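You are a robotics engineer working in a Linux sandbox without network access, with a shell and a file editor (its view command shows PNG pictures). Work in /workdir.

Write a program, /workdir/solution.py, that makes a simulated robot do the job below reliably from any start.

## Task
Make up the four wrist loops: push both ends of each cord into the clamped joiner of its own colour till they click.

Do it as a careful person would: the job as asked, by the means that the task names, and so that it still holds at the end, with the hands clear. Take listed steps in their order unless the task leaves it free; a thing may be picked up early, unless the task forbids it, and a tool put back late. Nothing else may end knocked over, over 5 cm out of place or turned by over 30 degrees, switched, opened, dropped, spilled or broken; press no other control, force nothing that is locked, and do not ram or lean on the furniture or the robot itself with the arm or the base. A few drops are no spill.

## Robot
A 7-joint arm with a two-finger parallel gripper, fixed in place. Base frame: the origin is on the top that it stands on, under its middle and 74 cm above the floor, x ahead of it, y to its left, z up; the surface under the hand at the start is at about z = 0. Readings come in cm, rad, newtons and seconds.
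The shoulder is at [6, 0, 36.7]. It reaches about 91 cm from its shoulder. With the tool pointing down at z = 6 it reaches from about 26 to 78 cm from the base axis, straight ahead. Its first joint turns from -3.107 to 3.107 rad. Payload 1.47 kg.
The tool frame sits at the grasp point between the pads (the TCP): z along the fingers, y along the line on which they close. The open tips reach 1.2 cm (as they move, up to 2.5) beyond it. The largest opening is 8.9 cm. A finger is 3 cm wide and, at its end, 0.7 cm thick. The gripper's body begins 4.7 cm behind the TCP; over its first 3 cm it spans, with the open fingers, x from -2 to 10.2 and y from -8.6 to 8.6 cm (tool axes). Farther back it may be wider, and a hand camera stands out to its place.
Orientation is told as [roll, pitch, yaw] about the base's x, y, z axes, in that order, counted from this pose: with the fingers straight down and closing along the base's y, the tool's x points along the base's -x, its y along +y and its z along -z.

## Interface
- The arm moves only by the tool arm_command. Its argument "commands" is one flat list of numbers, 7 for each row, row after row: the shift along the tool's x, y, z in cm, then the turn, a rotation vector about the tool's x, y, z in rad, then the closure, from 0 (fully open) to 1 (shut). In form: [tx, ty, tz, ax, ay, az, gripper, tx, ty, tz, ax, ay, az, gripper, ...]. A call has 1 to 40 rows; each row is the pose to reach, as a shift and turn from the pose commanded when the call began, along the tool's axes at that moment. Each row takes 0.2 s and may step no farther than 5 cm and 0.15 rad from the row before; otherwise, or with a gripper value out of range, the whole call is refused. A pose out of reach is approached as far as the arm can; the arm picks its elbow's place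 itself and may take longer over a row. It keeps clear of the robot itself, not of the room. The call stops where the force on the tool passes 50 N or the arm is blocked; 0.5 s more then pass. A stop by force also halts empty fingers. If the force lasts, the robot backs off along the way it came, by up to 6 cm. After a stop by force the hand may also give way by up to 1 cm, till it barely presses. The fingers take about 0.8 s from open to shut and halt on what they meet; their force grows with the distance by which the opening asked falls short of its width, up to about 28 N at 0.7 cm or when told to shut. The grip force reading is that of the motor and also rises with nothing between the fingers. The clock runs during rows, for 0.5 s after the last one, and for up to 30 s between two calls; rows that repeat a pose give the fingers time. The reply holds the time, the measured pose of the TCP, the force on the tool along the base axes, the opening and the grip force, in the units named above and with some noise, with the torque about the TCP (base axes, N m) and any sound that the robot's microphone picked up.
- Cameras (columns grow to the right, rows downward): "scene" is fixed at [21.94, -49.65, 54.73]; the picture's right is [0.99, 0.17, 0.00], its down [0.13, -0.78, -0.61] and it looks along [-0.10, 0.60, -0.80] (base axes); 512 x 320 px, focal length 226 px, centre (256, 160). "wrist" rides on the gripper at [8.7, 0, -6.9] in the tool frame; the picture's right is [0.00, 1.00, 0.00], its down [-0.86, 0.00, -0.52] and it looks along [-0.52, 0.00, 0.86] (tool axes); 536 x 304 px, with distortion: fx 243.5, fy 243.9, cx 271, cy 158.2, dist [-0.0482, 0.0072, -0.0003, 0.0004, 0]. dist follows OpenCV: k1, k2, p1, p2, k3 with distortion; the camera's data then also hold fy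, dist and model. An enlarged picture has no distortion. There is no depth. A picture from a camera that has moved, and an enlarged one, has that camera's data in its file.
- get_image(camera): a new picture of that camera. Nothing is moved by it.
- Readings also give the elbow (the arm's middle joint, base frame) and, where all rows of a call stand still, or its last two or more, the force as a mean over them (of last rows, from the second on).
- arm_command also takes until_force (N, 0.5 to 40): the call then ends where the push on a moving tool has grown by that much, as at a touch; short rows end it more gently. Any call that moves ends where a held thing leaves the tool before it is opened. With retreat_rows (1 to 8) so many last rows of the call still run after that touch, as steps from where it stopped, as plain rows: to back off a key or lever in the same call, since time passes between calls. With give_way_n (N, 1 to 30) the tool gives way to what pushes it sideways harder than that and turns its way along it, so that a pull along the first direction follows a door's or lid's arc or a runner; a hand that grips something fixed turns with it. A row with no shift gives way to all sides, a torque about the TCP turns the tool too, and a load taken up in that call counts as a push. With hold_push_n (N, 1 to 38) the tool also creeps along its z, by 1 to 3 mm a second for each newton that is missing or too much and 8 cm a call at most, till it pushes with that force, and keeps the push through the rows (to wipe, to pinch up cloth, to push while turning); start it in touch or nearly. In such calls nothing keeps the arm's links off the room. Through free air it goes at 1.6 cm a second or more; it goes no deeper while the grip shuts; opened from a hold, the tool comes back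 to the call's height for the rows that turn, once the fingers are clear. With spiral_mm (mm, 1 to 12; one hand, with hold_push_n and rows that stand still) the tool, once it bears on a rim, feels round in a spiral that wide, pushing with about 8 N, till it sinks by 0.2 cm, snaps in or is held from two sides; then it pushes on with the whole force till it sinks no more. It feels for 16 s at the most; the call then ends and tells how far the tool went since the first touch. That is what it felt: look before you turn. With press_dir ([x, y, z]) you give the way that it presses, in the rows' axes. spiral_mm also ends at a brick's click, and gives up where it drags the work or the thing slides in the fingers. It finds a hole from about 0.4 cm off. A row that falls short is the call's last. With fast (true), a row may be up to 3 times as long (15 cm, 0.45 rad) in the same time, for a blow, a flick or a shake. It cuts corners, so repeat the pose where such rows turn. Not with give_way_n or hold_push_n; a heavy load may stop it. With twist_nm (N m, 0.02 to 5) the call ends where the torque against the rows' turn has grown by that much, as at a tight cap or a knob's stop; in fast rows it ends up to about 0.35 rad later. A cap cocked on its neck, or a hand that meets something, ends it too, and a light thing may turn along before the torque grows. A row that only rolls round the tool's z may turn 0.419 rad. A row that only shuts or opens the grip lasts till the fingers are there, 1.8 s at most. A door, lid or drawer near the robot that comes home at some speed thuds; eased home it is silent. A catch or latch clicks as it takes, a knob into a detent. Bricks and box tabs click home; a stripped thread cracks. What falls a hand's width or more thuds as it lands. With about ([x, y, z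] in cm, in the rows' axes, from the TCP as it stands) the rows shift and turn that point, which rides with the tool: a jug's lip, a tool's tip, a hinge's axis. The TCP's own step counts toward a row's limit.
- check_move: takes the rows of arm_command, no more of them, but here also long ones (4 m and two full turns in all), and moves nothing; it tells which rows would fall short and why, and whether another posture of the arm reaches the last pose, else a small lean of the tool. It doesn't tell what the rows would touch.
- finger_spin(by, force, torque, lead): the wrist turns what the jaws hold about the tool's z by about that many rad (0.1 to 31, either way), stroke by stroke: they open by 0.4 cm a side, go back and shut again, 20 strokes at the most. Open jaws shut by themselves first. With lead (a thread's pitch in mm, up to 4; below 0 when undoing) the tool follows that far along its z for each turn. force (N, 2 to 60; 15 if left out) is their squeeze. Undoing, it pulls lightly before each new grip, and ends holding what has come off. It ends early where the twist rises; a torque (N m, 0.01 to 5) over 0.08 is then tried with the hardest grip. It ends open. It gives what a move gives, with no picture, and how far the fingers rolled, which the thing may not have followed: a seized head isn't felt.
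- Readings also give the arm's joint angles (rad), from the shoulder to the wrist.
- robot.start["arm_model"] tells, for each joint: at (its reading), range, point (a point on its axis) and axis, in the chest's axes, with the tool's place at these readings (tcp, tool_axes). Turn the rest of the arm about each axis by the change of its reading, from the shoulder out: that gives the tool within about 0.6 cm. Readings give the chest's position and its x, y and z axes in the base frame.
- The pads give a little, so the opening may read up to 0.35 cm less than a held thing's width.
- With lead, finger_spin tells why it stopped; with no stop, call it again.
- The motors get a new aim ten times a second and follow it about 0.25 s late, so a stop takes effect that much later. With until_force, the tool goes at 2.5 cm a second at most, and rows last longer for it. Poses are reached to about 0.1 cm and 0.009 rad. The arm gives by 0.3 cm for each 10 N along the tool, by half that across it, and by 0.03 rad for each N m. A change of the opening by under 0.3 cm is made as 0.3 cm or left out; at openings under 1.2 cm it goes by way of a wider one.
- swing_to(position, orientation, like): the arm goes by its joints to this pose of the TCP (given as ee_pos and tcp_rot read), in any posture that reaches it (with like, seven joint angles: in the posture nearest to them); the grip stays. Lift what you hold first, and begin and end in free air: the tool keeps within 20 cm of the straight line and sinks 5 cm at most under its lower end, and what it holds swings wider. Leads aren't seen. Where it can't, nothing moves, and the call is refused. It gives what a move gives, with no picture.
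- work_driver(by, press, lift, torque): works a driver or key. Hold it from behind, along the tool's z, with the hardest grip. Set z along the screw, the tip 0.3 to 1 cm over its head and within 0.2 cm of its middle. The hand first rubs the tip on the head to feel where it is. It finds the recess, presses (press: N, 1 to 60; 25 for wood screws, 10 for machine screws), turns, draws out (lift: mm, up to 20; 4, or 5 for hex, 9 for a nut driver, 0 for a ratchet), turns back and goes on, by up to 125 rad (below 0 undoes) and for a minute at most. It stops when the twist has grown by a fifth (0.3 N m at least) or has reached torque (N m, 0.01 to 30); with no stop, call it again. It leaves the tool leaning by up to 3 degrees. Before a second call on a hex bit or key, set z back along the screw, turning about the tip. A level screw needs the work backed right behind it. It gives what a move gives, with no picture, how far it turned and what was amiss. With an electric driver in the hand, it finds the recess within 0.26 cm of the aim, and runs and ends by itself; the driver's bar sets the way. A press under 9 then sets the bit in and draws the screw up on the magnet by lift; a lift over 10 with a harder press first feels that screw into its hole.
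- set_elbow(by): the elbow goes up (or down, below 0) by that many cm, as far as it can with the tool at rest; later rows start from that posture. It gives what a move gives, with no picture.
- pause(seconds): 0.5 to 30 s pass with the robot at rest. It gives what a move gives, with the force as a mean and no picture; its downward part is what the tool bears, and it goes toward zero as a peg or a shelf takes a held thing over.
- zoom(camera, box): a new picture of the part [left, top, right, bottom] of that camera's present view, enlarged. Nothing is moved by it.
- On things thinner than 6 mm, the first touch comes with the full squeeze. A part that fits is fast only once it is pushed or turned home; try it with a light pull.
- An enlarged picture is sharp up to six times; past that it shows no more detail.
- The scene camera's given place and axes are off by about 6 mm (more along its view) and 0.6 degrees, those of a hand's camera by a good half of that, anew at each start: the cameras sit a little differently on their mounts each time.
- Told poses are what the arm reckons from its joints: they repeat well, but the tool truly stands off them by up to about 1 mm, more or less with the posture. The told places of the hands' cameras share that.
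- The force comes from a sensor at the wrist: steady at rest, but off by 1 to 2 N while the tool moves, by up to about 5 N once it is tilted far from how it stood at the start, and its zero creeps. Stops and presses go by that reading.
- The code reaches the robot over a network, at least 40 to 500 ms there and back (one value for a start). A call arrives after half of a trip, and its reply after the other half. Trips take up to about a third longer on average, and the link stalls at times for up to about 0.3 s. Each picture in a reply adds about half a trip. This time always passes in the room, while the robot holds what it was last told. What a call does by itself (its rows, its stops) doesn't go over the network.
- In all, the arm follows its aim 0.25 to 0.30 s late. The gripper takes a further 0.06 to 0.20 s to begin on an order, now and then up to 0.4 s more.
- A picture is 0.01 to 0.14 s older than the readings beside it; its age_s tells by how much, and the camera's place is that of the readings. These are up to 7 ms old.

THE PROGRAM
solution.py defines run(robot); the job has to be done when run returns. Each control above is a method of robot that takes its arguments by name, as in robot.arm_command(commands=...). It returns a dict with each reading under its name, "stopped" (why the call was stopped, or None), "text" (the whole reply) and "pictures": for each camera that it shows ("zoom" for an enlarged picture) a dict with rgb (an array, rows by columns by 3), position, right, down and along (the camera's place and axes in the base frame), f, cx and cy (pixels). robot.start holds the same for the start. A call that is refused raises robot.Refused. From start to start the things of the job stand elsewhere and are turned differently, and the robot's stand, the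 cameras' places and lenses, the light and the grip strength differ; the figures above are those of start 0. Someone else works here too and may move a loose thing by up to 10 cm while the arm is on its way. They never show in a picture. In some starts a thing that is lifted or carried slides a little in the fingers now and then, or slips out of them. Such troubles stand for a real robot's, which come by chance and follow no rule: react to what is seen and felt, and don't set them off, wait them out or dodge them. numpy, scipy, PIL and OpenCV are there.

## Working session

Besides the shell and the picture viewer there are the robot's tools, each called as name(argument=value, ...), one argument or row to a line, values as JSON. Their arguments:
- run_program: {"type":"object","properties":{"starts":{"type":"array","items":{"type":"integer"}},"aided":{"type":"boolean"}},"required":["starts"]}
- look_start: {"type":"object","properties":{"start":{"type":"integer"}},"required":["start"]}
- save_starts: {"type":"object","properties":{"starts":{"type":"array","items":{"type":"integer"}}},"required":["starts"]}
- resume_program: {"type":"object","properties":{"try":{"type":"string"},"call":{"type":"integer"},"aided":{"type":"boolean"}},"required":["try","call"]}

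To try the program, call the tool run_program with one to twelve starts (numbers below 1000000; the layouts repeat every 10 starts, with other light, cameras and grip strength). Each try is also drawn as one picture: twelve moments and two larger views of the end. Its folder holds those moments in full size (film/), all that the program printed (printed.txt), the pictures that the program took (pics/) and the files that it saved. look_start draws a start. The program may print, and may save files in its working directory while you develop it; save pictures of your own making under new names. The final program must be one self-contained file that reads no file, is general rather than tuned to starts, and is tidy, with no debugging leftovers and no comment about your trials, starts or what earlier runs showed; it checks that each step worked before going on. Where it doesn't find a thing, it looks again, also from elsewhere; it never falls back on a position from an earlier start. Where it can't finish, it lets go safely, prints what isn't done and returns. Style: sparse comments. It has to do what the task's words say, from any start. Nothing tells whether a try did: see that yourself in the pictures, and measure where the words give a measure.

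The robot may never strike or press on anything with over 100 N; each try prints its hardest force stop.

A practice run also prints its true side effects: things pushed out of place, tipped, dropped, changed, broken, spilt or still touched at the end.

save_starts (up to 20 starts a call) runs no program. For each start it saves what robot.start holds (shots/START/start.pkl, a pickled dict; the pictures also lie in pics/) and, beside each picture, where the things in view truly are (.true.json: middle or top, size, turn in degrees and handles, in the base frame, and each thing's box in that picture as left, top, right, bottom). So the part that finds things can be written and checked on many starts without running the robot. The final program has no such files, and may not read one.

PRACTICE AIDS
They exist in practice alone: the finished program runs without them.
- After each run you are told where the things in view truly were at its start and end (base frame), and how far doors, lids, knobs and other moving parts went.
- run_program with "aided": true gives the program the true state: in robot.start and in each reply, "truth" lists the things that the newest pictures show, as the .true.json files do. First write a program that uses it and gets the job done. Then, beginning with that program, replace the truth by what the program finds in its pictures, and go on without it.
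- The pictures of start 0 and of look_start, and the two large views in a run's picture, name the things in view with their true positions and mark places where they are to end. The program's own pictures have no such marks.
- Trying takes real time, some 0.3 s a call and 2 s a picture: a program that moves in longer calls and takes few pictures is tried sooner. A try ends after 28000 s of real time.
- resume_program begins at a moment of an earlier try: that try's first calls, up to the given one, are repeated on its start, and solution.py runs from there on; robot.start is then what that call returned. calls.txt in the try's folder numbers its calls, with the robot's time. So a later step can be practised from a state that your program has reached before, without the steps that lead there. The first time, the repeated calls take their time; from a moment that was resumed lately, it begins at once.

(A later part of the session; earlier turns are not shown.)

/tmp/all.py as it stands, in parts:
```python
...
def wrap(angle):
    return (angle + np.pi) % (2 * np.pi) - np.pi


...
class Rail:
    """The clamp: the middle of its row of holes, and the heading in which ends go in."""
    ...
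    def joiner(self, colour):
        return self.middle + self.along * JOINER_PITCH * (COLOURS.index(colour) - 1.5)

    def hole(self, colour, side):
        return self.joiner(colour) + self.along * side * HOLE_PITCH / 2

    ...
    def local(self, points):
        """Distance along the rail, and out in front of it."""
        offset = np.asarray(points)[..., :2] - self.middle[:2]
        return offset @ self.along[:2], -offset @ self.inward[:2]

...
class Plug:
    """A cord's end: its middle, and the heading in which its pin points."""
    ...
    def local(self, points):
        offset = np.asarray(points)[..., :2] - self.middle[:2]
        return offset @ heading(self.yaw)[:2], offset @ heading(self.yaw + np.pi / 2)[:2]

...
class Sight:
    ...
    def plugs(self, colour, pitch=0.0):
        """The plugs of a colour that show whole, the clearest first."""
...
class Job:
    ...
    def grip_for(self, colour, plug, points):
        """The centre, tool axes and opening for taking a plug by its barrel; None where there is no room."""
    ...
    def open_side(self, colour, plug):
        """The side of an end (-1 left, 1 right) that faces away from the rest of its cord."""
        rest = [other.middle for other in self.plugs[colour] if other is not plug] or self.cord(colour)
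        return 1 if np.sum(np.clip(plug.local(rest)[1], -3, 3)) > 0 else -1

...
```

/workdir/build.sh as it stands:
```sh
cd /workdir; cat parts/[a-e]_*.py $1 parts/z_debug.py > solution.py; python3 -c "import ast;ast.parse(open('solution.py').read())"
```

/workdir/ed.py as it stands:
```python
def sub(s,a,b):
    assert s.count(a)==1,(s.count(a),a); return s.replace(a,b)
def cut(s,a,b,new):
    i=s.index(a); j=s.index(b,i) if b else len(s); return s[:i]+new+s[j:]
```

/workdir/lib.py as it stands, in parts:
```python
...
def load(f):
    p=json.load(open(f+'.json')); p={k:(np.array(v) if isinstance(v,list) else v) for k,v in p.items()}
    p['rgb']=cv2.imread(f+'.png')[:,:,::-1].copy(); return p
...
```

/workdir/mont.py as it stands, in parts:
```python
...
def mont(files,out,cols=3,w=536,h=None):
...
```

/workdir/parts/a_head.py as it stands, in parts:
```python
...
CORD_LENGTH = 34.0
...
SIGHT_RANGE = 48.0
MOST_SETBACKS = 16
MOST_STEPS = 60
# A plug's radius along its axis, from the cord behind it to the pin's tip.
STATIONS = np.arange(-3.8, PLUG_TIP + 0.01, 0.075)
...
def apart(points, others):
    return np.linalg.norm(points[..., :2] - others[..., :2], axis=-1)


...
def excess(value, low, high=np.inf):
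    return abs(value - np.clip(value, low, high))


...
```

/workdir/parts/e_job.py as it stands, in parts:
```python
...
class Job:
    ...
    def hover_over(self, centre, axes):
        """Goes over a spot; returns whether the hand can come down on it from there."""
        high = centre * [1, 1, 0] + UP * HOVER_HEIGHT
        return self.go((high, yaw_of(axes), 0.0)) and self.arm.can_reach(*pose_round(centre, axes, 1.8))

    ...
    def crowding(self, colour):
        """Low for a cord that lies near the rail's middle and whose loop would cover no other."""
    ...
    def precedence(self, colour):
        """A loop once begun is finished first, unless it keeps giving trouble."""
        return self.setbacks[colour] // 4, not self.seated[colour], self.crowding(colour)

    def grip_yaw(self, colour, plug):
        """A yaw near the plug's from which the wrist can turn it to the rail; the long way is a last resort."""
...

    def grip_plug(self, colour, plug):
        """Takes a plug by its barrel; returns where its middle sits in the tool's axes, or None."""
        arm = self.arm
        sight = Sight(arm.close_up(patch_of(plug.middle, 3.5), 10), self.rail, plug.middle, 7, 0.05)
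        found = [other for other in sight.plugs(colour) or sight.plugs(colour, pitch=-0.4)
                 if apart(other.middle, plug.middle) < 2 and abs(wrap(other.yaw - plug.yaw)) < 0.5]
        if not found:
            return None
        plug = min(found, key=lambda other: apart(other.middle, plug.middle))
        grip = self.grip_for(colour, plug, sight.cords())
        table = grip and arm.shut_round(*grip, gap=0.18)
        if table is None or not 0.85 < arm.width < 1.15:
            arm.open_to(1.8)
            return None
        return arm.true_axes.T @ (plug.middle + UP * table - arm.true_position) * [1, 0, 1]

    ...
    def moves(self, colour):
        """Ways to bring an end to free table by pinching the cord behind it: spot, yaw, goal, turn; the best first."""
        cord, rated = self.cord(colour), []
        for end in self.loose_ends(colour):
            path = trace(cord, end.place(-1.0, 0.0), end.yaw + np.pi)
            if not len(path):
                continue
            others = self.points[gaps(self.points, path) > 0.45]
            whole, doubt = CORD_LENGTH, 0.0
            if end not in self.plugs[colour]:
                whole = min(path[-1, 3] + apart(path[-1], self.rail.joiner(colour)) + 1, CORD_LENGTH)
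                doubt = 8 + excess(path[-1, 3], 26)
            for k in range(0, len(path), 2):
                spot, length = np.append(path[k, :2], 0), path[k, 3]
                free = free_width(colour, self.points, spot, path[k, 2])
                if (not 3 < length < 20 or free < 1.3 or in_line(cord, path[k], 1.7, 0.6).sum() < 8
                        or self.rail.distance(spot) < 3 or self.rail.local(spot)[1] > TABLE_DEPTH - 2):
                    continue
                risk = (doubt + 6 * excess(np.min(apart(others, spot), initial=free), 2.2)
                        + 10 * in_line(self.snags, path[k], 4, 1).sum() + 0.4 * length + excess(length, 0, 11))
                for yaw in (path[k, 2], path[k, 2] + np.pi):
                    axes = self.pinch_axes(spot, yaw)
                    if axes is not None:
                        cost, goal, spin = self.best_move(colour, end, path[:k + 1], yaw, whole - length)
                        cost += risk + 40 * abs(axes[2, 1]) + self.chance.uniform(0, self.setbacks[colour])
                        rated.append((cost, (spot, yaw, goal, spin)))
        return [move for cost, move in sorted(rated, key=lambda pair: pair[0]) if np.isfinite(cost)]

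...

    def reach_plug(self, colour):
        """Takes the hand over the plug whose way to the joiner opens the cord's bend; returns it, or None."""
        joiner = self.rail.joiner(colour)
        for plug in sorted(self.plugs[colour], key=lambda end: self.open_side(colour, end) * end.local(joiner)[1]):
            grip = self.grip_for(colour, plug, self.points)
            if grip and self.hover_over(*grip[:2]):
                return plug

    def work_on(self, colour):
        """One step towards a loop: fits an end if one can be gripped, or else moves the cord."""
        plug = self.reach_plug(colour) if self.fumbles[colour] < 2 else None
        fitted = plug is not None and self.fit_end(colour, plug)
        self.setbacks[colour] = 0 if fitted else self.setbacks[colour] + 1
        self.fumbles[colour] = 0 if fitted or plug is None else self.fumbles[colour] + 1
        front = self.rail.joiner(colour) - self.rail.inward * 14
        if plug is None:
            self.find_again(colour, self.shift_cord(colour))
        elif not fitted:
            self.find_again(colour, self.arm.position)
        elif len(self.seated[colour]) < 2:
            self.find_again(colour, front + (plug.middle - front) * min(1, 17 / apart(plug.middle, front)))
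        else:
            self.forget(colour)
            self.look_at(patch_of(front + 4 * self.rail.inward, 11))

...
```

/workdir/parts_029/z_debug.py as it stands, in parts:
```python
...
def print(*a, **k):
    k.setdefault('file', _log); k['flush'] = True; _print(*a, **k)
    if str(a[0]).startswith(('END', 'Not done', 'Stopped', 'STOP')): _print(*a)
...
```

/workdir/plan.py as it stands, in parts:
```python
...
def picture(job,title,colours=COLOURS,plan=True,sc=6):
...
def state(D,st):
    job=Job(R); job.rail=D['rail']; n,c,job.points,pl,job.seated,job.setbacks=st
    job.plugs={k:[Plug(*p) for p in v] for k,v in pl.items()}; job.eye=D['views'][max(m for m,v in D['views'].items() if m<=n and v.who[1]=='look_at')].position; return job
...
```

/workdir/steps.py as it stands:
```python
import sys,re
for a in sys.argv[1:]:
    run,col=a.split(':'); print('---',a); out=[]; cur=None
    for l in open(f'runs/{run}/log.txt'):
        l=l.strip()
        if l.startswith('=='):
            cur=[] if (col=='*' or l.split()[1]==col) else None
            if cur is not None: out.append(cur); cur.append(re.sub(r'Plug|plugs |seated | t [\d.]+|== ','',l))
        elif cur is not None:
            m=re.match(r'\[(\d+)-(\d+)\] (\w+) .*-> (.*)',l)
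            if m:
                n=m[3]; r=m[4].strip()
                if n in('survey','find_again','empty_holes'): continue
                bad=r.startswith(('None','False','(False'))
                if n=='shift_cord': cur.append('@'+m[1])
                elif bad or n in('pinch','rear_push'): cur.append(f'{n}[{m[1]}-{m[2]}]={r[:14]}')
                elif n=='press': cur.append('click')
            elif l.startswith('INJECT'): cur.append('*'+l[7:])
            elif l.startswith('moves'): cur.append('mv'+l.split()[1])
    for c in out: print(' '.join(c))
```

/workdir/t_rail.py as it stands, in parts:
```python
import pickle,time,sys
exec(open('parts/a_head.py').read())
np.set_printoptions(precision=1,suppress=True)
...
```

View /workdir/pics/m.png

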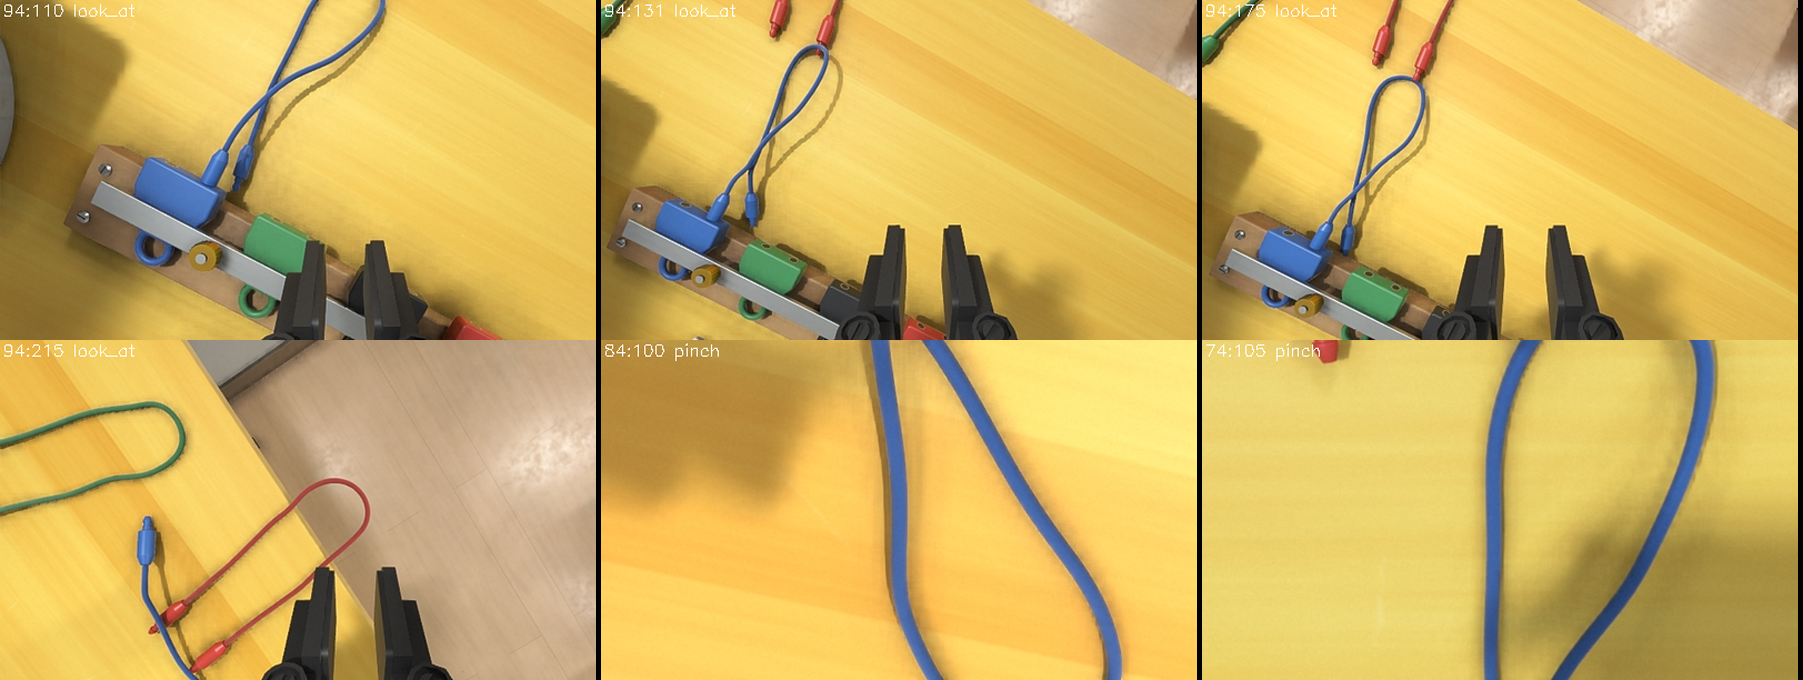

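```bash
cd /workdir && python3 steps.py "031_start94:*" | tail -23 | cut -c1-170; python3 plan2.py 4 031_start94:red:690:1300
```

```text
blue [-1] ((31.19 -41.08 331)) pts 123 mv10 pinch[659-660]=False @656
red [] ((21.81 -29.02 140) (19.60 -46.39 200)) pts 163
red [-1] ((22.49 -29.60 108)) pts 134 mv7 pinch[707-715]=True @703
red [-1] ((25.77 -26.65 77)) pts 76 mv38 pinch[738-748]=True @732
red [-1] ((19.99 -30.72 118)) pts 141 mv2 pinch[765-773]=False @761
red [-1] ((19.80 -30.41 118)) pts 70 mv7 pinch[784-794]=True @779
red [-1] ((25.31 -27.15 88)) pts 79 mv8 pinch[816-826]=True @810
red [-1] ((25.47 -48.33 197)) pts 122 mv0 @840
red [-1] ((25.28 -48.20 199)) pts 134 mv0 @844
red [-1] ((25.28 -48.20 200)) pts 134 mv16 pinch[850-860]=True @847
green [] ((19.50 -47.66 179)) pts 142 mv8 pinch[879-889]=True @872
green [] ((19.99 -29.81 126) (15.84 -45.27 184)) pts 150 *drop carry[919-924]=False
green [] ((15.85 -45.74 195) (13.43 -36.65 180)) pts 129 *drop carry[954-960]=False
green [] ((15.71 -34.30 162) (16.47 -32.47 160)) pts 104 mv36 pinch[985-995]=True @981
blue [-1] ((30.69 -44.48 312)) pts 74 grip_plug[1060-1062]=None
blue [-1] ((26.45 -40.88 137)) pts 48 mv2 pinch[1074-1084]=True @1070
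red [-1] ((17.88 -42.84 261)) pts 153 mv0 @1102
red [-1] ((23.50 -38.94 309)) pts 140 mv0 @1106
red [-1] ((17.93 -43.01 254)) pts 144 mv8 pinch[1116-1126]=True @1112
red [-1] ((16.05 -48.04 229)) pts 149 *drop carry[1152-1158]=False
blue [-1] ((25.75 -42.06 264)) pts 118 mv5 pinch[1173-1184]=False @1169
blue [-1] ((24.51 -32.18 292)) pts 129 mv12 pinch[1194-1205]=False @1190
green [] ((16.74 -27.33 113) (21.18 -28.51 136)) pts 124
```

View /workdir/pics/m.png

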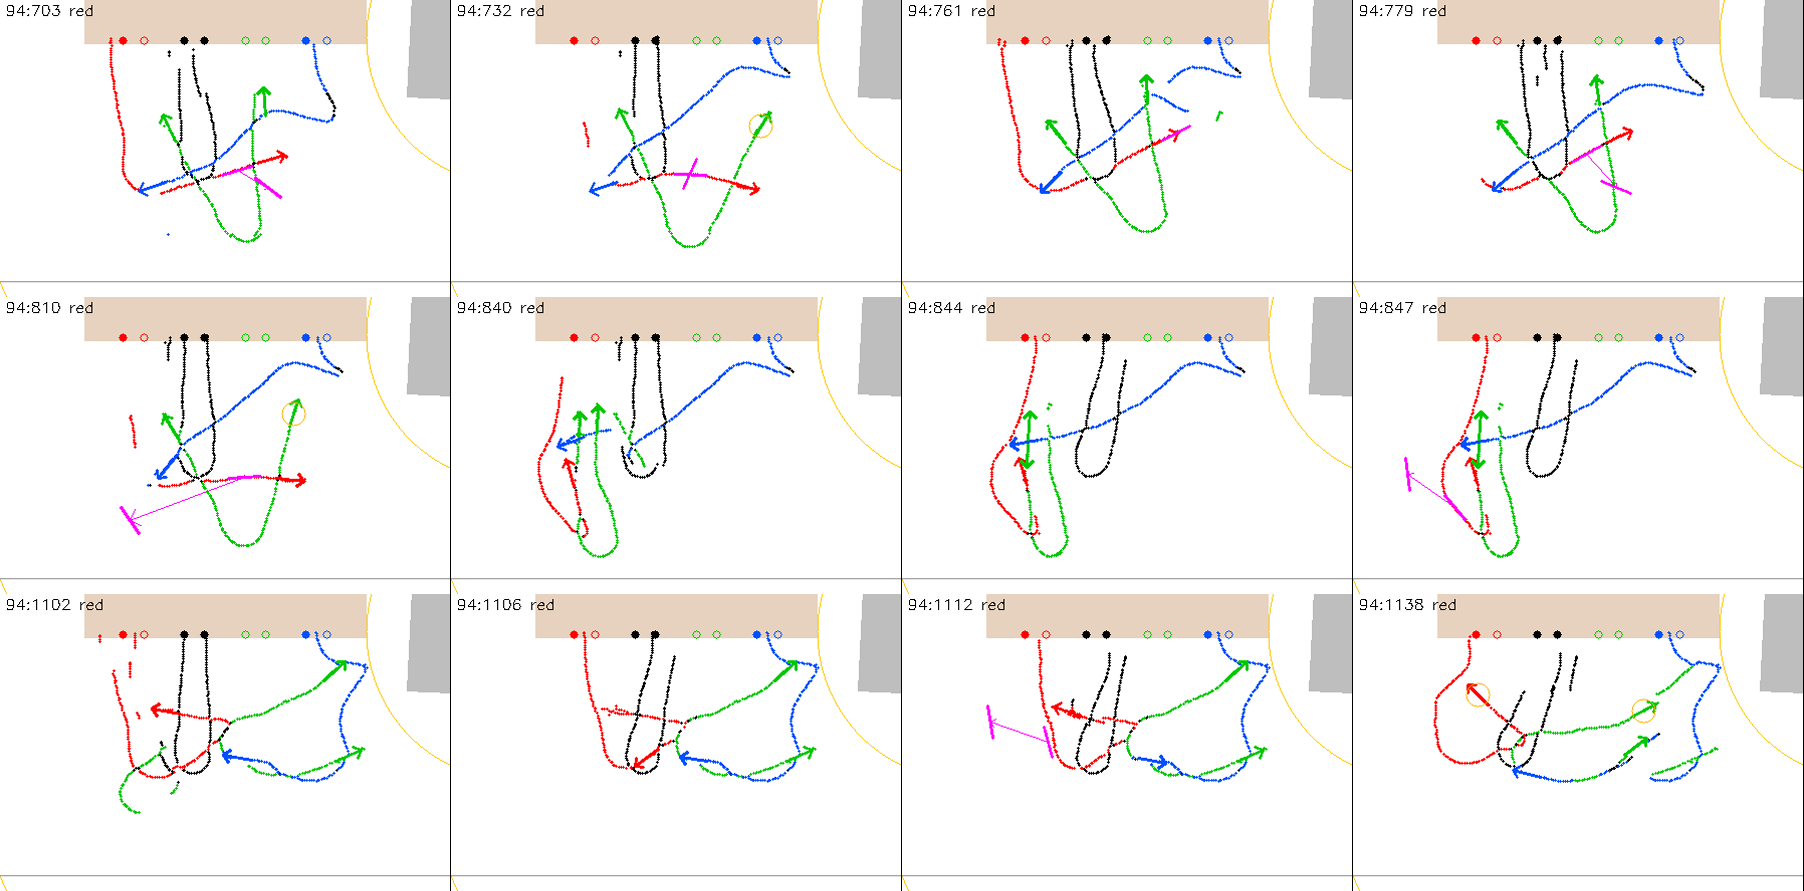

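```bash
cd /workdir && cat > cr.py <<'E'
# cr.py batch...  first-end crossing value against where the second end came to lie
from plan import *
rows=[]
for b in sys.argv[1:]:
  for d in sorted(glob.glob(f'runs/{b}_*')):
    run=d[5:]; D=pickle.load(open(d+'/dbg.pkl','rb')); rail=Rail(*D['rail']); S=D['states']
    L=open(d+'/log.txt').read()
    for i,st in enumerate(S[:-1]):
        n,c,pts,pl,seated,sb=st; nx=S[i+1]
        if seated[c] or not nx[4][c]: continue
        m=[m for m in re.finditer(r'\[(\d+)-\d+\] grip_plug \(\w+ Plug\((\S+) (\S+) ',L) if n<=int(m[1])<nx[0]][0]
        job=Job(R); job.rail=rail; job.points=pts; job.plugs={k:[Plug(*p) for p in v] for k,v in pl.items()}; job.seated=seated
        p=min(job.plugs[c],key=lambda p:np.hypot(*(p.middle[:2]-[float(m[2]),float(m[3])])))
        cr=job.open_side(c,p)*p.local(rail.joiner(c))[1]
        job.points=nx[2]; job.seated=nx[4]; q=[Plug(*x) for x in nx[3][c]]; side=nx[4][c][0]
        if q:
            a,o=rail.local(q[0].middle); a=-(a-rail.local(rail.hole(c,side))[0])*side
            rows.append((cr,run,c,'from %.0f %.0f yaw %.0f'%(*rail.local(p.middle),np.degrees(wrap(p.yaw-rail.yaw))),'-> open %.1f out %.1f yaw %.0f'%(a,o,np.degrees(wrap(q[0].yaw-rail.yaw))),'' if job.grip_for(c,q[0],job.points) else 'NOGRIP'))
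        else: rows.append((cr,run,c,'unseen'))
for r in sorted(rows): print('%.0f'%r[0],r[1][:3]+r[1][9:],*r[2:])
E
python3 cr.py 029 031
```

```text
-33 03170 blue from -21 2 yaw -3 -> open 14.3 out 20.5 yaw 102 
-33 02950 blue from -21 2 yaw -3 -> open 14.3 out 20.4 yaw 103 
-33 02956 red from 21 -3 yaw 3 -> open 14.3 out 20.7 yaw -104 
-31 02955 red unseen
-31 03176 red from 18 13 yaw -7 -> open 14.2 out 20.4 yaw -103 
-30 03175 red from 25 -4 yaw 40 -> open 14.4 out 20.5 yaw -105 
-29 03172 red from 21 6 yaw -36 -> open 14.6 out 20.6 yaw -103 
-29 02950 green from 33 4 yaw 0 -> open 14.7 out 20.4 yaw -103 
-29 03170 green from 33 4 yaw 1 -> open 14.8 out 20.2 yaw -102 
-29 02952 red unseen
-29 03175 blue from -12 18 yaw 25 -> open 16.1 out 16.7 yaw 88 
-29 02955 blue from -12 18 yaw 25 -> open 16.0 out 16.7 yaw 87 
-29 02968 green from 32 10 yaw -5 -> open 14.6 out 20.1 yaw -100 
-29 03178 green from 32 10 yaw -4 -> open 14.6 out 19.9 yaw -99 
-29 02958 green from 32 10 yaw -4 -> open 14.5 out 20.0 yaw -101 
-28 02955 green from 31 8 yaw -26 -> open 14.6 out 19.8 yaw -99 
-28 03171 black from -29 14 yaw 18 -> open 14.4 out 20.8 yaw 104 
-28 02951 black from -29 15 yaw 18 -> open 14.4 out 20.9 yaw 104 
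-28 03173 black from -29 17 yaw 11 -> open 14.5 out 21.0 yaw 106 
-28 02953 black from -29 17 yaw 11 -> open 14.3 out 21.1 yaw 105 
-28 03172 green unseen
-27 02952 green from 31 -1 yaw 1 -> open 14.5 out 20.3 yaw -102 
-27 02964 black from -32 -2 yaw -20 -> open 14.7 out 20.5 yaw 103 
-27 03184 black unseen
-27 03194 black from -32 -2 yaw -20 -> open 16.3 out 12.4 yaw 67 
-26 02957 green from 31 3 yaw 12 -> open 14.7 out 20.2 yaw -102 
-26 03177 green from 31 3 yaw 12 -> open 14.6 out 20.0 yaw -102 
-25 02959 green from 28 18 yaw -2 -> open 14.8 out 20.6 yaw -103 
-25 02953 green from 29 -1 yaw 18 -> open 14.7 out 20.0 yaw -99 
-25 03173 green from 29 -1 yaw 17 -> open 14.6 out 19.9 yaw -99 
-21 03170 black from -30 17 yaw -13 -> open 14.5 out 21.1 yaw 105 
-21 02950 black from -30 17 yaw -13 -> open 14.3 out 21.1 yaw 105 
-21 02951 green from 29 14 yaw 14 -> open 14.7 out 20.1 yaw -101 
-20 02952 blue from -9 5 yaw 8 -> open 15.0 out 9.8 yaw 60 
-20 03172 blue from -8 6 yaw 9 -> open 14.8 out 9.8 yaw 61 
-20 02951 red from 9 11 yaw 2 -> open 15.6 out 12.0 yaw -71 
-20 02956 green from 27 5 yaw 23 -> open 14.4 out 19.5 yaw -99 
-19 03177 blue from -6 8 yaw 32 -> open 21.4 out 14.6 yaw 80 NOGRIP
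-19 02954 red from 10 19 yaw 5 -> open 13.9 out 14.1 yaw -77 
-19 03176 green from 27 5 yaw 24 -> open 14.2 out 19.4 yaw -98 
-19 03171 red from 9 12 yaw 5 -> open 15.4 out 12.0 yaw -71 
-19 02953 red from 8 13 yaw 0 -> open 15.9 out 12.1 yaw -70 
-19 03173 red from 8 13 yaw 0 -> open 16.1 out 12.1 yaw -72 
-19 03174 red from 10 19 yaw 7 -> open 13.6 out 13.2 yaw -72 
-18 02964 red from 10 18 yaw 9 -> open 16.1 out 15.4 yaw -84 
-17 02954 black from -25 8 yaw -19 -> open 13.9 out 18.3 yaw 92 
-16 02955 black from -20 3 yaw -2 -> open 15.2 out 11.0 yaw 65 
-16 02958 blue from -8 13 yaw -13 -> open 16.3 out 13.4 yaw 75 
-16 03184 red from 9 14 yaw 14 -> open 6.9 out 4.7 yaw -63 
-15 03177 red from 15 21 yaw 25 -> open 16.1 out 14.3 yaw -80 
-15 02957 black from -20 5 yaw -12 -> open 13.5 out 17.9 yaw 91 
-15 03178 blue from -14 21 yaw -24 -> open 14.1 out 21.2 yaw 106 
-14 02959 red from 8 8 yaw 24 -> open 14.6 out 9.7 yaw -60 
-14 03179 red from 8 9 yaw 24 -> open 14.5 out 9.6 yaw -59 
-14 02968 blue from -14 21 yaw -24 -> open 14.1 out 21.0 yaw 106 
-14 03177 black from -20 4 yaw -14 -> open 13.5 out 17.8 yaw 90 
-14 02957 red from 15 21 yaw 26 -> open 16.1 out 14.2 yaw -80 
-14 02956 blue from -15 16 yaw -32 -> open 16.3 out 13.8 yaw 78 
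-14 03176 blue from -15 16 yaw -32 -> open 16.3 out 14.0 yaw 77 
-13 02950 red from 6 13 yaw 17 -> open 15.2 out 11.5 yaw -68 
-8 02959 blue from -4 14 yaw -25 -> open 15.3 out 10.9 yaw 65 
-6 03179 green from 9 18 yaw -3 -> open 15.6 out 18.9 yaw -97 
-5 03176 black from -6 15 yaw 8 -> open 8.3 out 17.5 yaw 115 NOGRIP
-3 03170 red from -6 8 yaw 12 -> open 15.4 out 11.0 yaw -66 
-2 03184 blue from 5 11 yaw -19 -> open 4.6 out 1.8 yaw 29 NOGRIP
-1 03179 black from -6 8 yaw -8 -> open 17.1 out 14.2 yaw 66 
-1 02968 black from -9 11 yaw -19 -> open 17.8 out 14.0 yaw 70 NOGRIP
-0 02959 black from -6 8 yaw -14 -> open 17.5 out 14.3 yaw 67 
-0 03184 green from 6 8 yaw 16 -> open 17.5 out 14.1 yaw -72 
-0 03174 black from -3 3 yaw 14 -> open 13.6 out 18.0 yaw 90 
-0 02958 black from -7 9 yaw -18 -> open 17.7 out 13.0 yaw 58 NOGRIP
0 03178 black from -9 13 yaw -21 -> open 17.3 out 14.0 yaw 63 NOGRIP
1 02964 green from 7 11 yaw 19 -> open 16.5 out 13.6 yaw -75 NOGRIP
1 03172 black from -2 3 yaw 10 -> open 13.4 out 17.6 yaw 90 NOGRIP
3 03194 red from -11 11 yaw 17 -> open 18.4 out 14.8 yaw -75 NOGRIP
3 02954 green from 4 11 yaw 17 -> open 16.0 out 14.5 yaw -74 
3 03175 black from -5 8 yaw -33 -> open 14.9 out 9.2 yaw 58 
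3 02952 black from -17 18 yaw -45 -> open 14.3 out 19.3 yaw 98 
5 03174 green from 1 9 yaw 20 -> open 15.8 out 14.8 yaw -67 
6 03173 blue from 8 7 yaw 20 -> open 8.3 out 3.3 yaw -21 
7 03179 blue from 17 7 yaw -9 -> open 12.6 out 11.4 yaw 64 
10 03175 green from -10 9 yaw -19 -> open 6.9 out 2.3 yaw -14 
18 03171 green from 17 20 yaw -99 -> open 4.4 out 0.7 yaw -17 NOGRIP
28 02958 red from 26 -3 yaw -36 -> open -6.6 out 4.5 yaw -61 
28 02957 blue from -17 10 yaw 39 -> open 8.7 out 6.5 yaw -35 
29 03171 blue from -16 9 yaw 21 -> open -3.6 out 2.7 yaw 42 
29 03178 red from 26 -3 yaw -34 -> open -6.5 out 4.6 yaw -61 
29 02951 blue from -17 7 yaw 10 -> open 7.8 out 4.5 yaw -27 
30 02968 red from 26 -3 yaw -33 -> open -6.5 out 4.9 yaw -62 
31 02964 blue from -24 2 yaw 33 -> open -0.7 out 1.5 yaw 8 NOGRIP
31 02954 blue from -24 2 yaw 32 -> open -0.7 out 1.6 yaw 9 
31 03194 blue from -24 2 yaw 32 -> open -0.8 out 1.5 yaw 9 NOGRIP
31 03174 blue from -24 2 yaw 32 -> open -0.3 out 1.7 yaw 7 NOGRIP
32 02953 blue from -16 17 yaw 37 -> open -9.3 out 6.9 yaw 74 
32 02956 black from -35 14 yaw 7 -> open -7.6 out 18.5 yaw 128 NOGRIP
```

```bash
cd /workdir && cp -r parts parts_031 && python3 - <<'E'
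from ed import *
s=open('parts/e_job.py').read()
s=sub(s,'''        """A loop once begun is finished first, unless it keeps giving trouble."""
        return self.setbacks[colour] // 4, not self.seated[colour], self.crowding(colour)
''','''        """A loop once begun is finished first, unless it keeps giving trouble."""
        begun = self.seated[colour] or self.setbacks[colour]
        return self.setbacks[colour] // PATIENCE, not begun, self.crowding(colour)
''')
s=sub(s,'''    def grip_plug(self, colour, plug):
''','''    def crossing(self, colour, end):
        """How far an end's way to its joiner leads across the rest of its cord, which would twist the loop."""
        return self.open_side(colour, end) * end.local(self.rail.joiner(colour))[1]

    def grip_plug(self, colour, plug):
''')
s=cut(s,'''    def reach_plug(self, colour):''','''    def work_on(''','''    def reach_plug(self, colour):
        """Takes the hand over the plug that is to go in next; returns it, or None."""
        for rank, plug in enumerate(sorted(self.plugs[colour], key=lambda end: self.crossing(colour, end))):
            if rank and self.crossing(colour, plug) > 12 and self.setbacks[colour] < 2:
                break
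            grip = self.grip_for(colour, plug, self.points)
            if grip and self.hover_over(*grip[:2]):
                return plug

''')
s=sub(s,'''            whole, doubt = CORD_LENGTH, 0.0
            if end not in self.plugs[colour]:
                whole = min(path[-1, 3] + apart(path[-1], self.rail.joiner(colour)) + 1, CORD_LENGTH)
                doubt = 8 + excess(path[-1, 3], 26)
''','''            whole = CORD_LENGTH
            doubt = 0.0 if self.seated[colour] else 0.3 * max(self.crossing(colour, end), 0)
            if end not in self.plugs[colour]:
                whole = min(path[-1, 3] + apart(path[-1], self.rail.joiner(colour)) + 1, CORD_LENGTH)
                doubt += 8 + excess(path[-1, 3], 26)
''')
open('parts/e_job.py','w').write(s)
s=open('parts/a_head.py').read()
s=sub(s,'''MOST_SETBACKS = 16
MOST_STEPS = 60
''','''PATIENCE = 8
MOST_SETBACKS = 24
MOST_STEPS = 80
''')
open('parts/a_head.py','w').write(s)
E
for a in 029_start58:red 029_start57:blue 031_start71:blue 029_start53:blue 029_start56:black 031_start76:black 031_start73:blue 031_start77:blue; do python3 steps.py $a | head -4; done; cat > first.py <<'E'
# first.py COLS run:colour ...  plan for the first state of that colour
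from plan import *
ims=[]
for a in sys.argv[2:]:
    run,col=a.split(':'); D=load(run,G)
    st=[s for s in D['states'] if s[1]==col][0]; job=state(D,st)
    g=job.grip_for; lead=min(job.plugs[col],key=lambda p:job.crossing(col,p))
    print(a,[round(job.crossing(col,p)) for p in job.plugs[col]])
    job.grip_for=lambda c,p,pts: g(c,p,pts) if c!=col or p is lead or job.crossing(c,p)<=12 else None
    ims.append(picture(job,f'{run[-2:]}:{st[0]} {col}',[col]))
c=int(sys.argv[1]); mont(ims,'pics/m.png',c,1800//c)
E
python3 first.py 3 029_start58:red 029_start57:blue 031_start71:blue 029_start53:blue 029_start56:black 031_start74:blue 029_start50:black 029_start57:black 029_start55:black 029_start54:green 029_start54:red 029_start59:green 2>&1 | cut -c1-150
```

```text
--- 029_start58:red
red [] ((64.34 3.26 55)) pts 168
red [1] ((35.43 -5.13 31)) pts 94
--- 029_start57:blue
blue [] ((18.83 -10.70 105) (19.22 1.22 124)) pts 150 mv19 pinch[137-144]=True @133
blue [] ((32.32 -10.64 122) (26.87 -13.31 132)) pts 160
blue [-1] ((62.00 -7.62 58)) pts 144
--- 031_start71:blue
blue [] ((20.23 -5.43 93) (15.79 -5.72 93)) pts 159 mv13 pinch[146-153]=True @138
blue [] ((23.37 -15.41 105)) pts 146
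blue [-1] ((46.37 -11.98 126)) pts 140
--- 029_start53:blue
blue [] ((27.28 -23.54 117) (23.28 -25.34 115)) pts 156
blue [-1] ((42.10 -19.04 153)) pts 158
--- 029_start56:black
black [] ((8.35 -17.47 105) (4.10 -18.53 105)) pts 130
black [-1] ((26.67 -19.44 227)) pts 122 mv26 pinch[295-303]=True @288
black [-1] ((29.20 -10.14 184)) pts 150
--- 031_start76:black
black [] ((8.53 -17.57 105) (4.31 -18.71 105)) pts 140 *drop carry[286-292]=False
black [] ((28.75 -18.90 159) (32.69 -15.23 107)) pts 130
black [1] ((28.55 -18.13 214)) pts 159 mv12 pinch[347-355]=True @344
--- 031_start73:blue
blue [] ((23.33 -25.78 117) (27.74 -23.44 118)) pts 154 *drop carry[183-189]=False
blue [] ((50.94 -20.55 99) (49.29 -20.63 84)) pts 145 grip_plug[211-218]=None
blue [] ((49.16 -20.50 84) (50.89 -20.52 99)) pts 122 mv102 pinch[225-232]=True @222
--- 031_start77:blue
blue [] () pts 136 mv111 pinch[145-155]=True @137
blue [] ((37.04 -10.89 125) (29.42 -16.21 150)) pts 167
blue [1] ((34.97 -17.20 174)) pts 60 mv37 pinch[234-244]=True @230
029_start58:red [28]
029_start57:blue [37, -28]
57:133 blue blue 19 0.2s [(array([24.12, -9.09,  0.  ]), np.float64(5.1477634032541), array([ 34.12, -21.09,   0.  ]), np.float64(-0.600000000000001))
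031_start71:blue [-31, 36]
71:138 blue blue 13 0.1s [(array([ 20.99, -15.9 ,   0.  ]), np.float64(4.868141563730784), array([ 28.99, -25.9 ,   0.  ]), np.float64(-0.600000000000
029_start53:blue [-28, 32]
53:131 blue blue 68 0.5s [(array([ 29.68, -28.5 ,   0.  ]), np.float64(8.317113343869345), array([ 33.68, -26.5 ,   0.  ]), np.float64(-0.900000000000
029_start56:black [-28, 32]
56:238 black black 49 0.4s [(array([  9.75, -21.74,   0.  ]), np.float64(8.21513814130892), array([ 31.75, -15.74,   0.  ]), np.float64(-0.60000000000
031_start74:blue [-27, 31]
74:48 blue blue 42 0.4s [(array([ 12.47, -53.3 ,   0.  ]), np.float64(6.911625717078344), array([ 20.47, -41.3 ,   0.  ]), np.float64(-1.3322676295501
029_start50:black [26, -21]
029_start57:black [-15, 25]
029_start55:black [21, -16]
029_start54:green [30, -26]
54:300 green green 56 0.4s [(array([21.71, -9.59,  0.  ]), np.float64(9.082178298627035), array([ 21.71, -29.59,   0.  ]), np.float64(0.59999999999999
029_start54:red [22, -19]
029_start59:green [-25, 29]
```

View /workdir/pics/m.png

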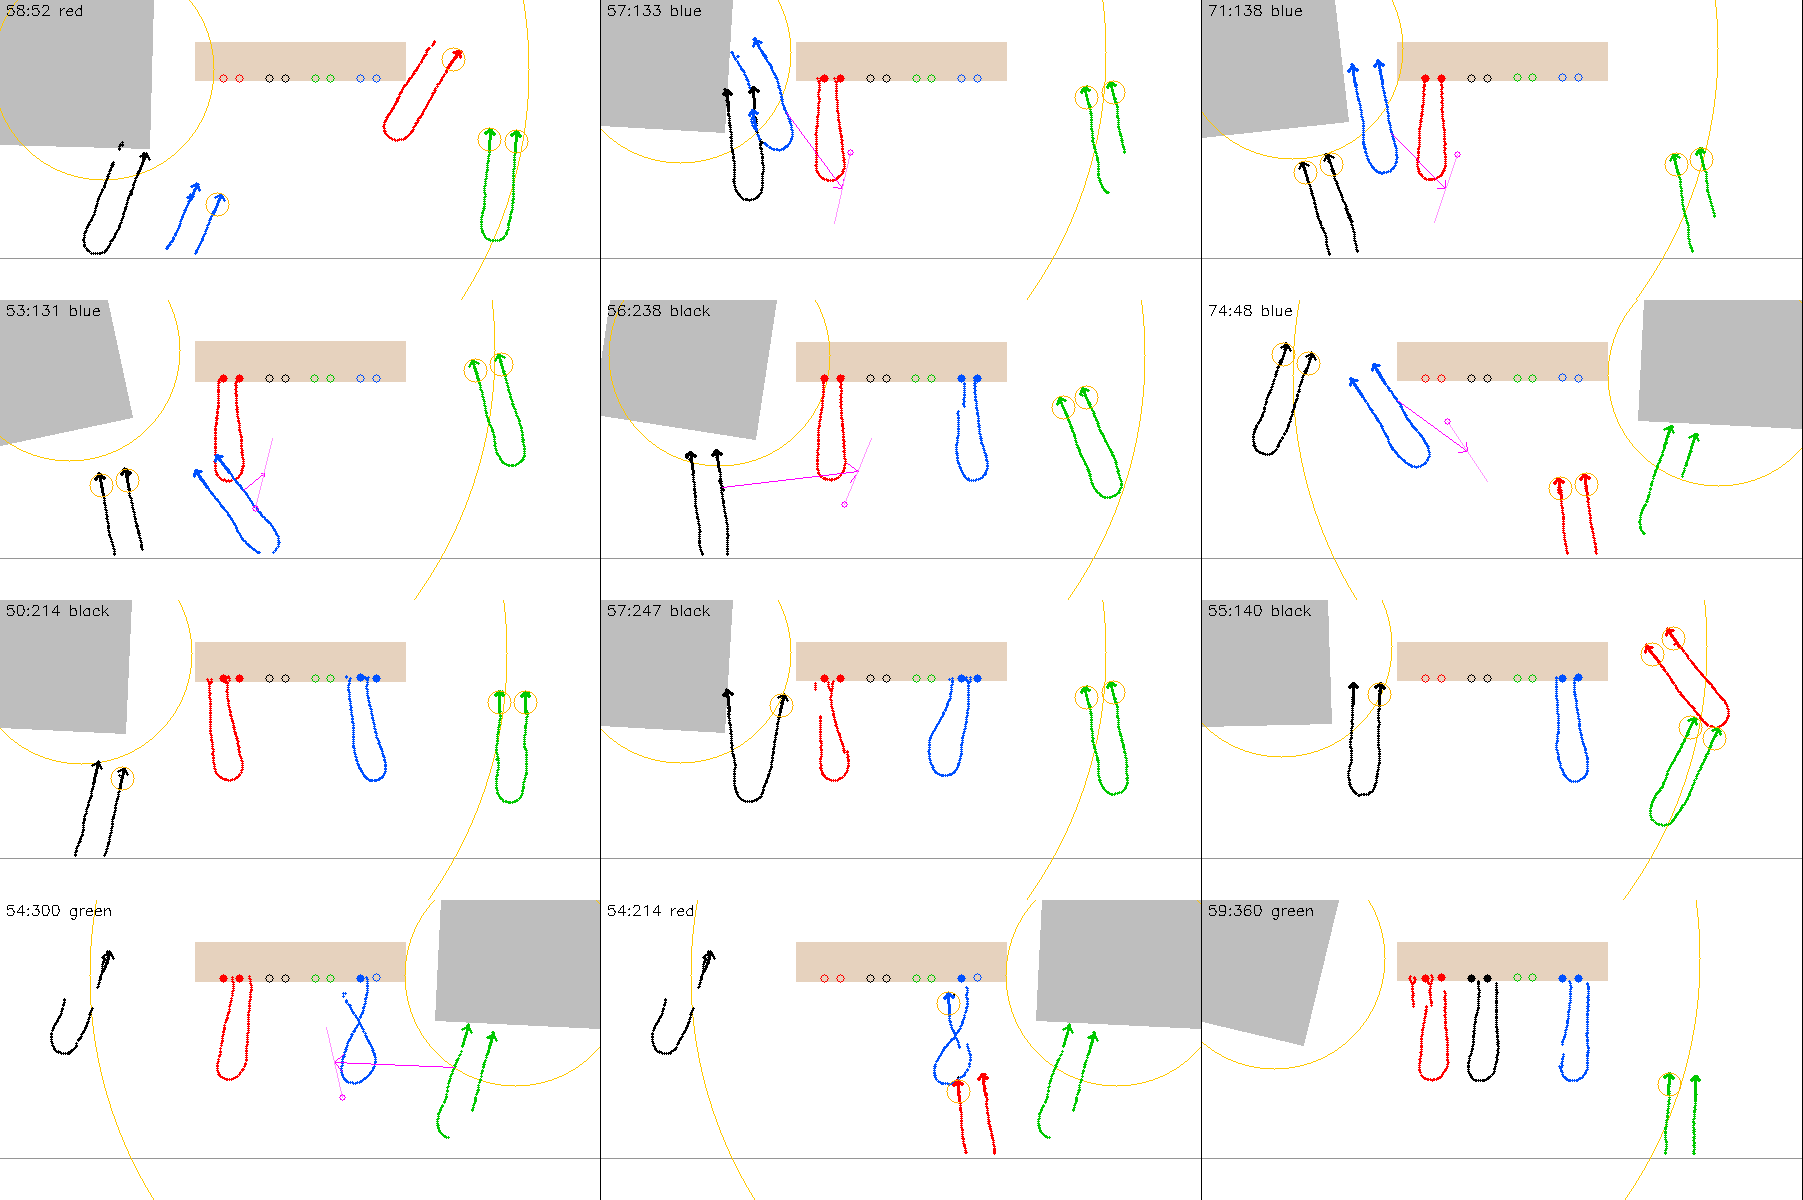

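```bash
cd /workdir && python3 - <<'E'
from ed import *
s=open('parts/e_job.py').read()
s=sub(s,'''        """How far an end's way to its joiner leads across the rest of its cord, which would twist the loop."""
        return self.open_side(colour, end) * end.local(self.rail.joiner(colour))[1]
''','''        """How far a first end's way to its joiner leads across the rest of its cord, which twists the loop."""
        return 0.0 if self.seated[colour] else self.open_side(colour, end) * end.local(self.rail.joiner(colour))[1]
''')
s=cut(s,'''    def reach_plug(self, colour):''','''    def work_on(''','''    def reach_plug(self, colour):
        """Takes the hand over the plug that is to go in next; returns it, or None."""
        for plug in sorted(self.plugs[colour], key=lambda end: self.crossing(colour, end)):
            if self.crossing(colour, plug) > 12 and self.setbacks[colour] < 2:
                break
            grip = self.grip_for(colour, plug, self.points)
            if grip and self.hover_over(*grip[:2]):
                return plug
        return None

''')
s=sub(s,'''            whole = CORD_LENGTH
            doubt = 0.0 if self.seated[colour] else 0.3 * max(self.crossing(colour, end), 0)
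''','''            whole, doubt = CORD_LENGTH, 0.4 * max(self.crossing(colour, end), 0)
''')
open('parts/e_job.py','w').write(s)
E
sed -i 's/ or p is lead or / or /' first.py; python3 first.py 3 029_start58:red 031_start78:red 029_start68:red | cut -c1-170; sh build.sh
```

```text
029_start58:red [28]
58:52 red red 50 0.4s [(array([55.22, -3.54,  0.  ]), np.float64(4.275457950430461), array([ 45.22, -15.54,   0.  ]), np.float64(-1.3322676295501878e-15))]
031_start78:red [29]
78:55 red red 46 0.4s [(array([62.23, -0.74,  0.  ]), np.float64(4.175714345770427), array([ 62.23, -10.74,   0.  ]), np.float64(-1.3322676295501878e-15))]
029_start68:red [30]
68:53 red red 84 0.6s [(array([54.79, -4.66,  0.  ]), np.float64(4.213221939402171), array([ 46.79, -12.66,   0.  ]), np.float64(0.2999999999999985))]
```

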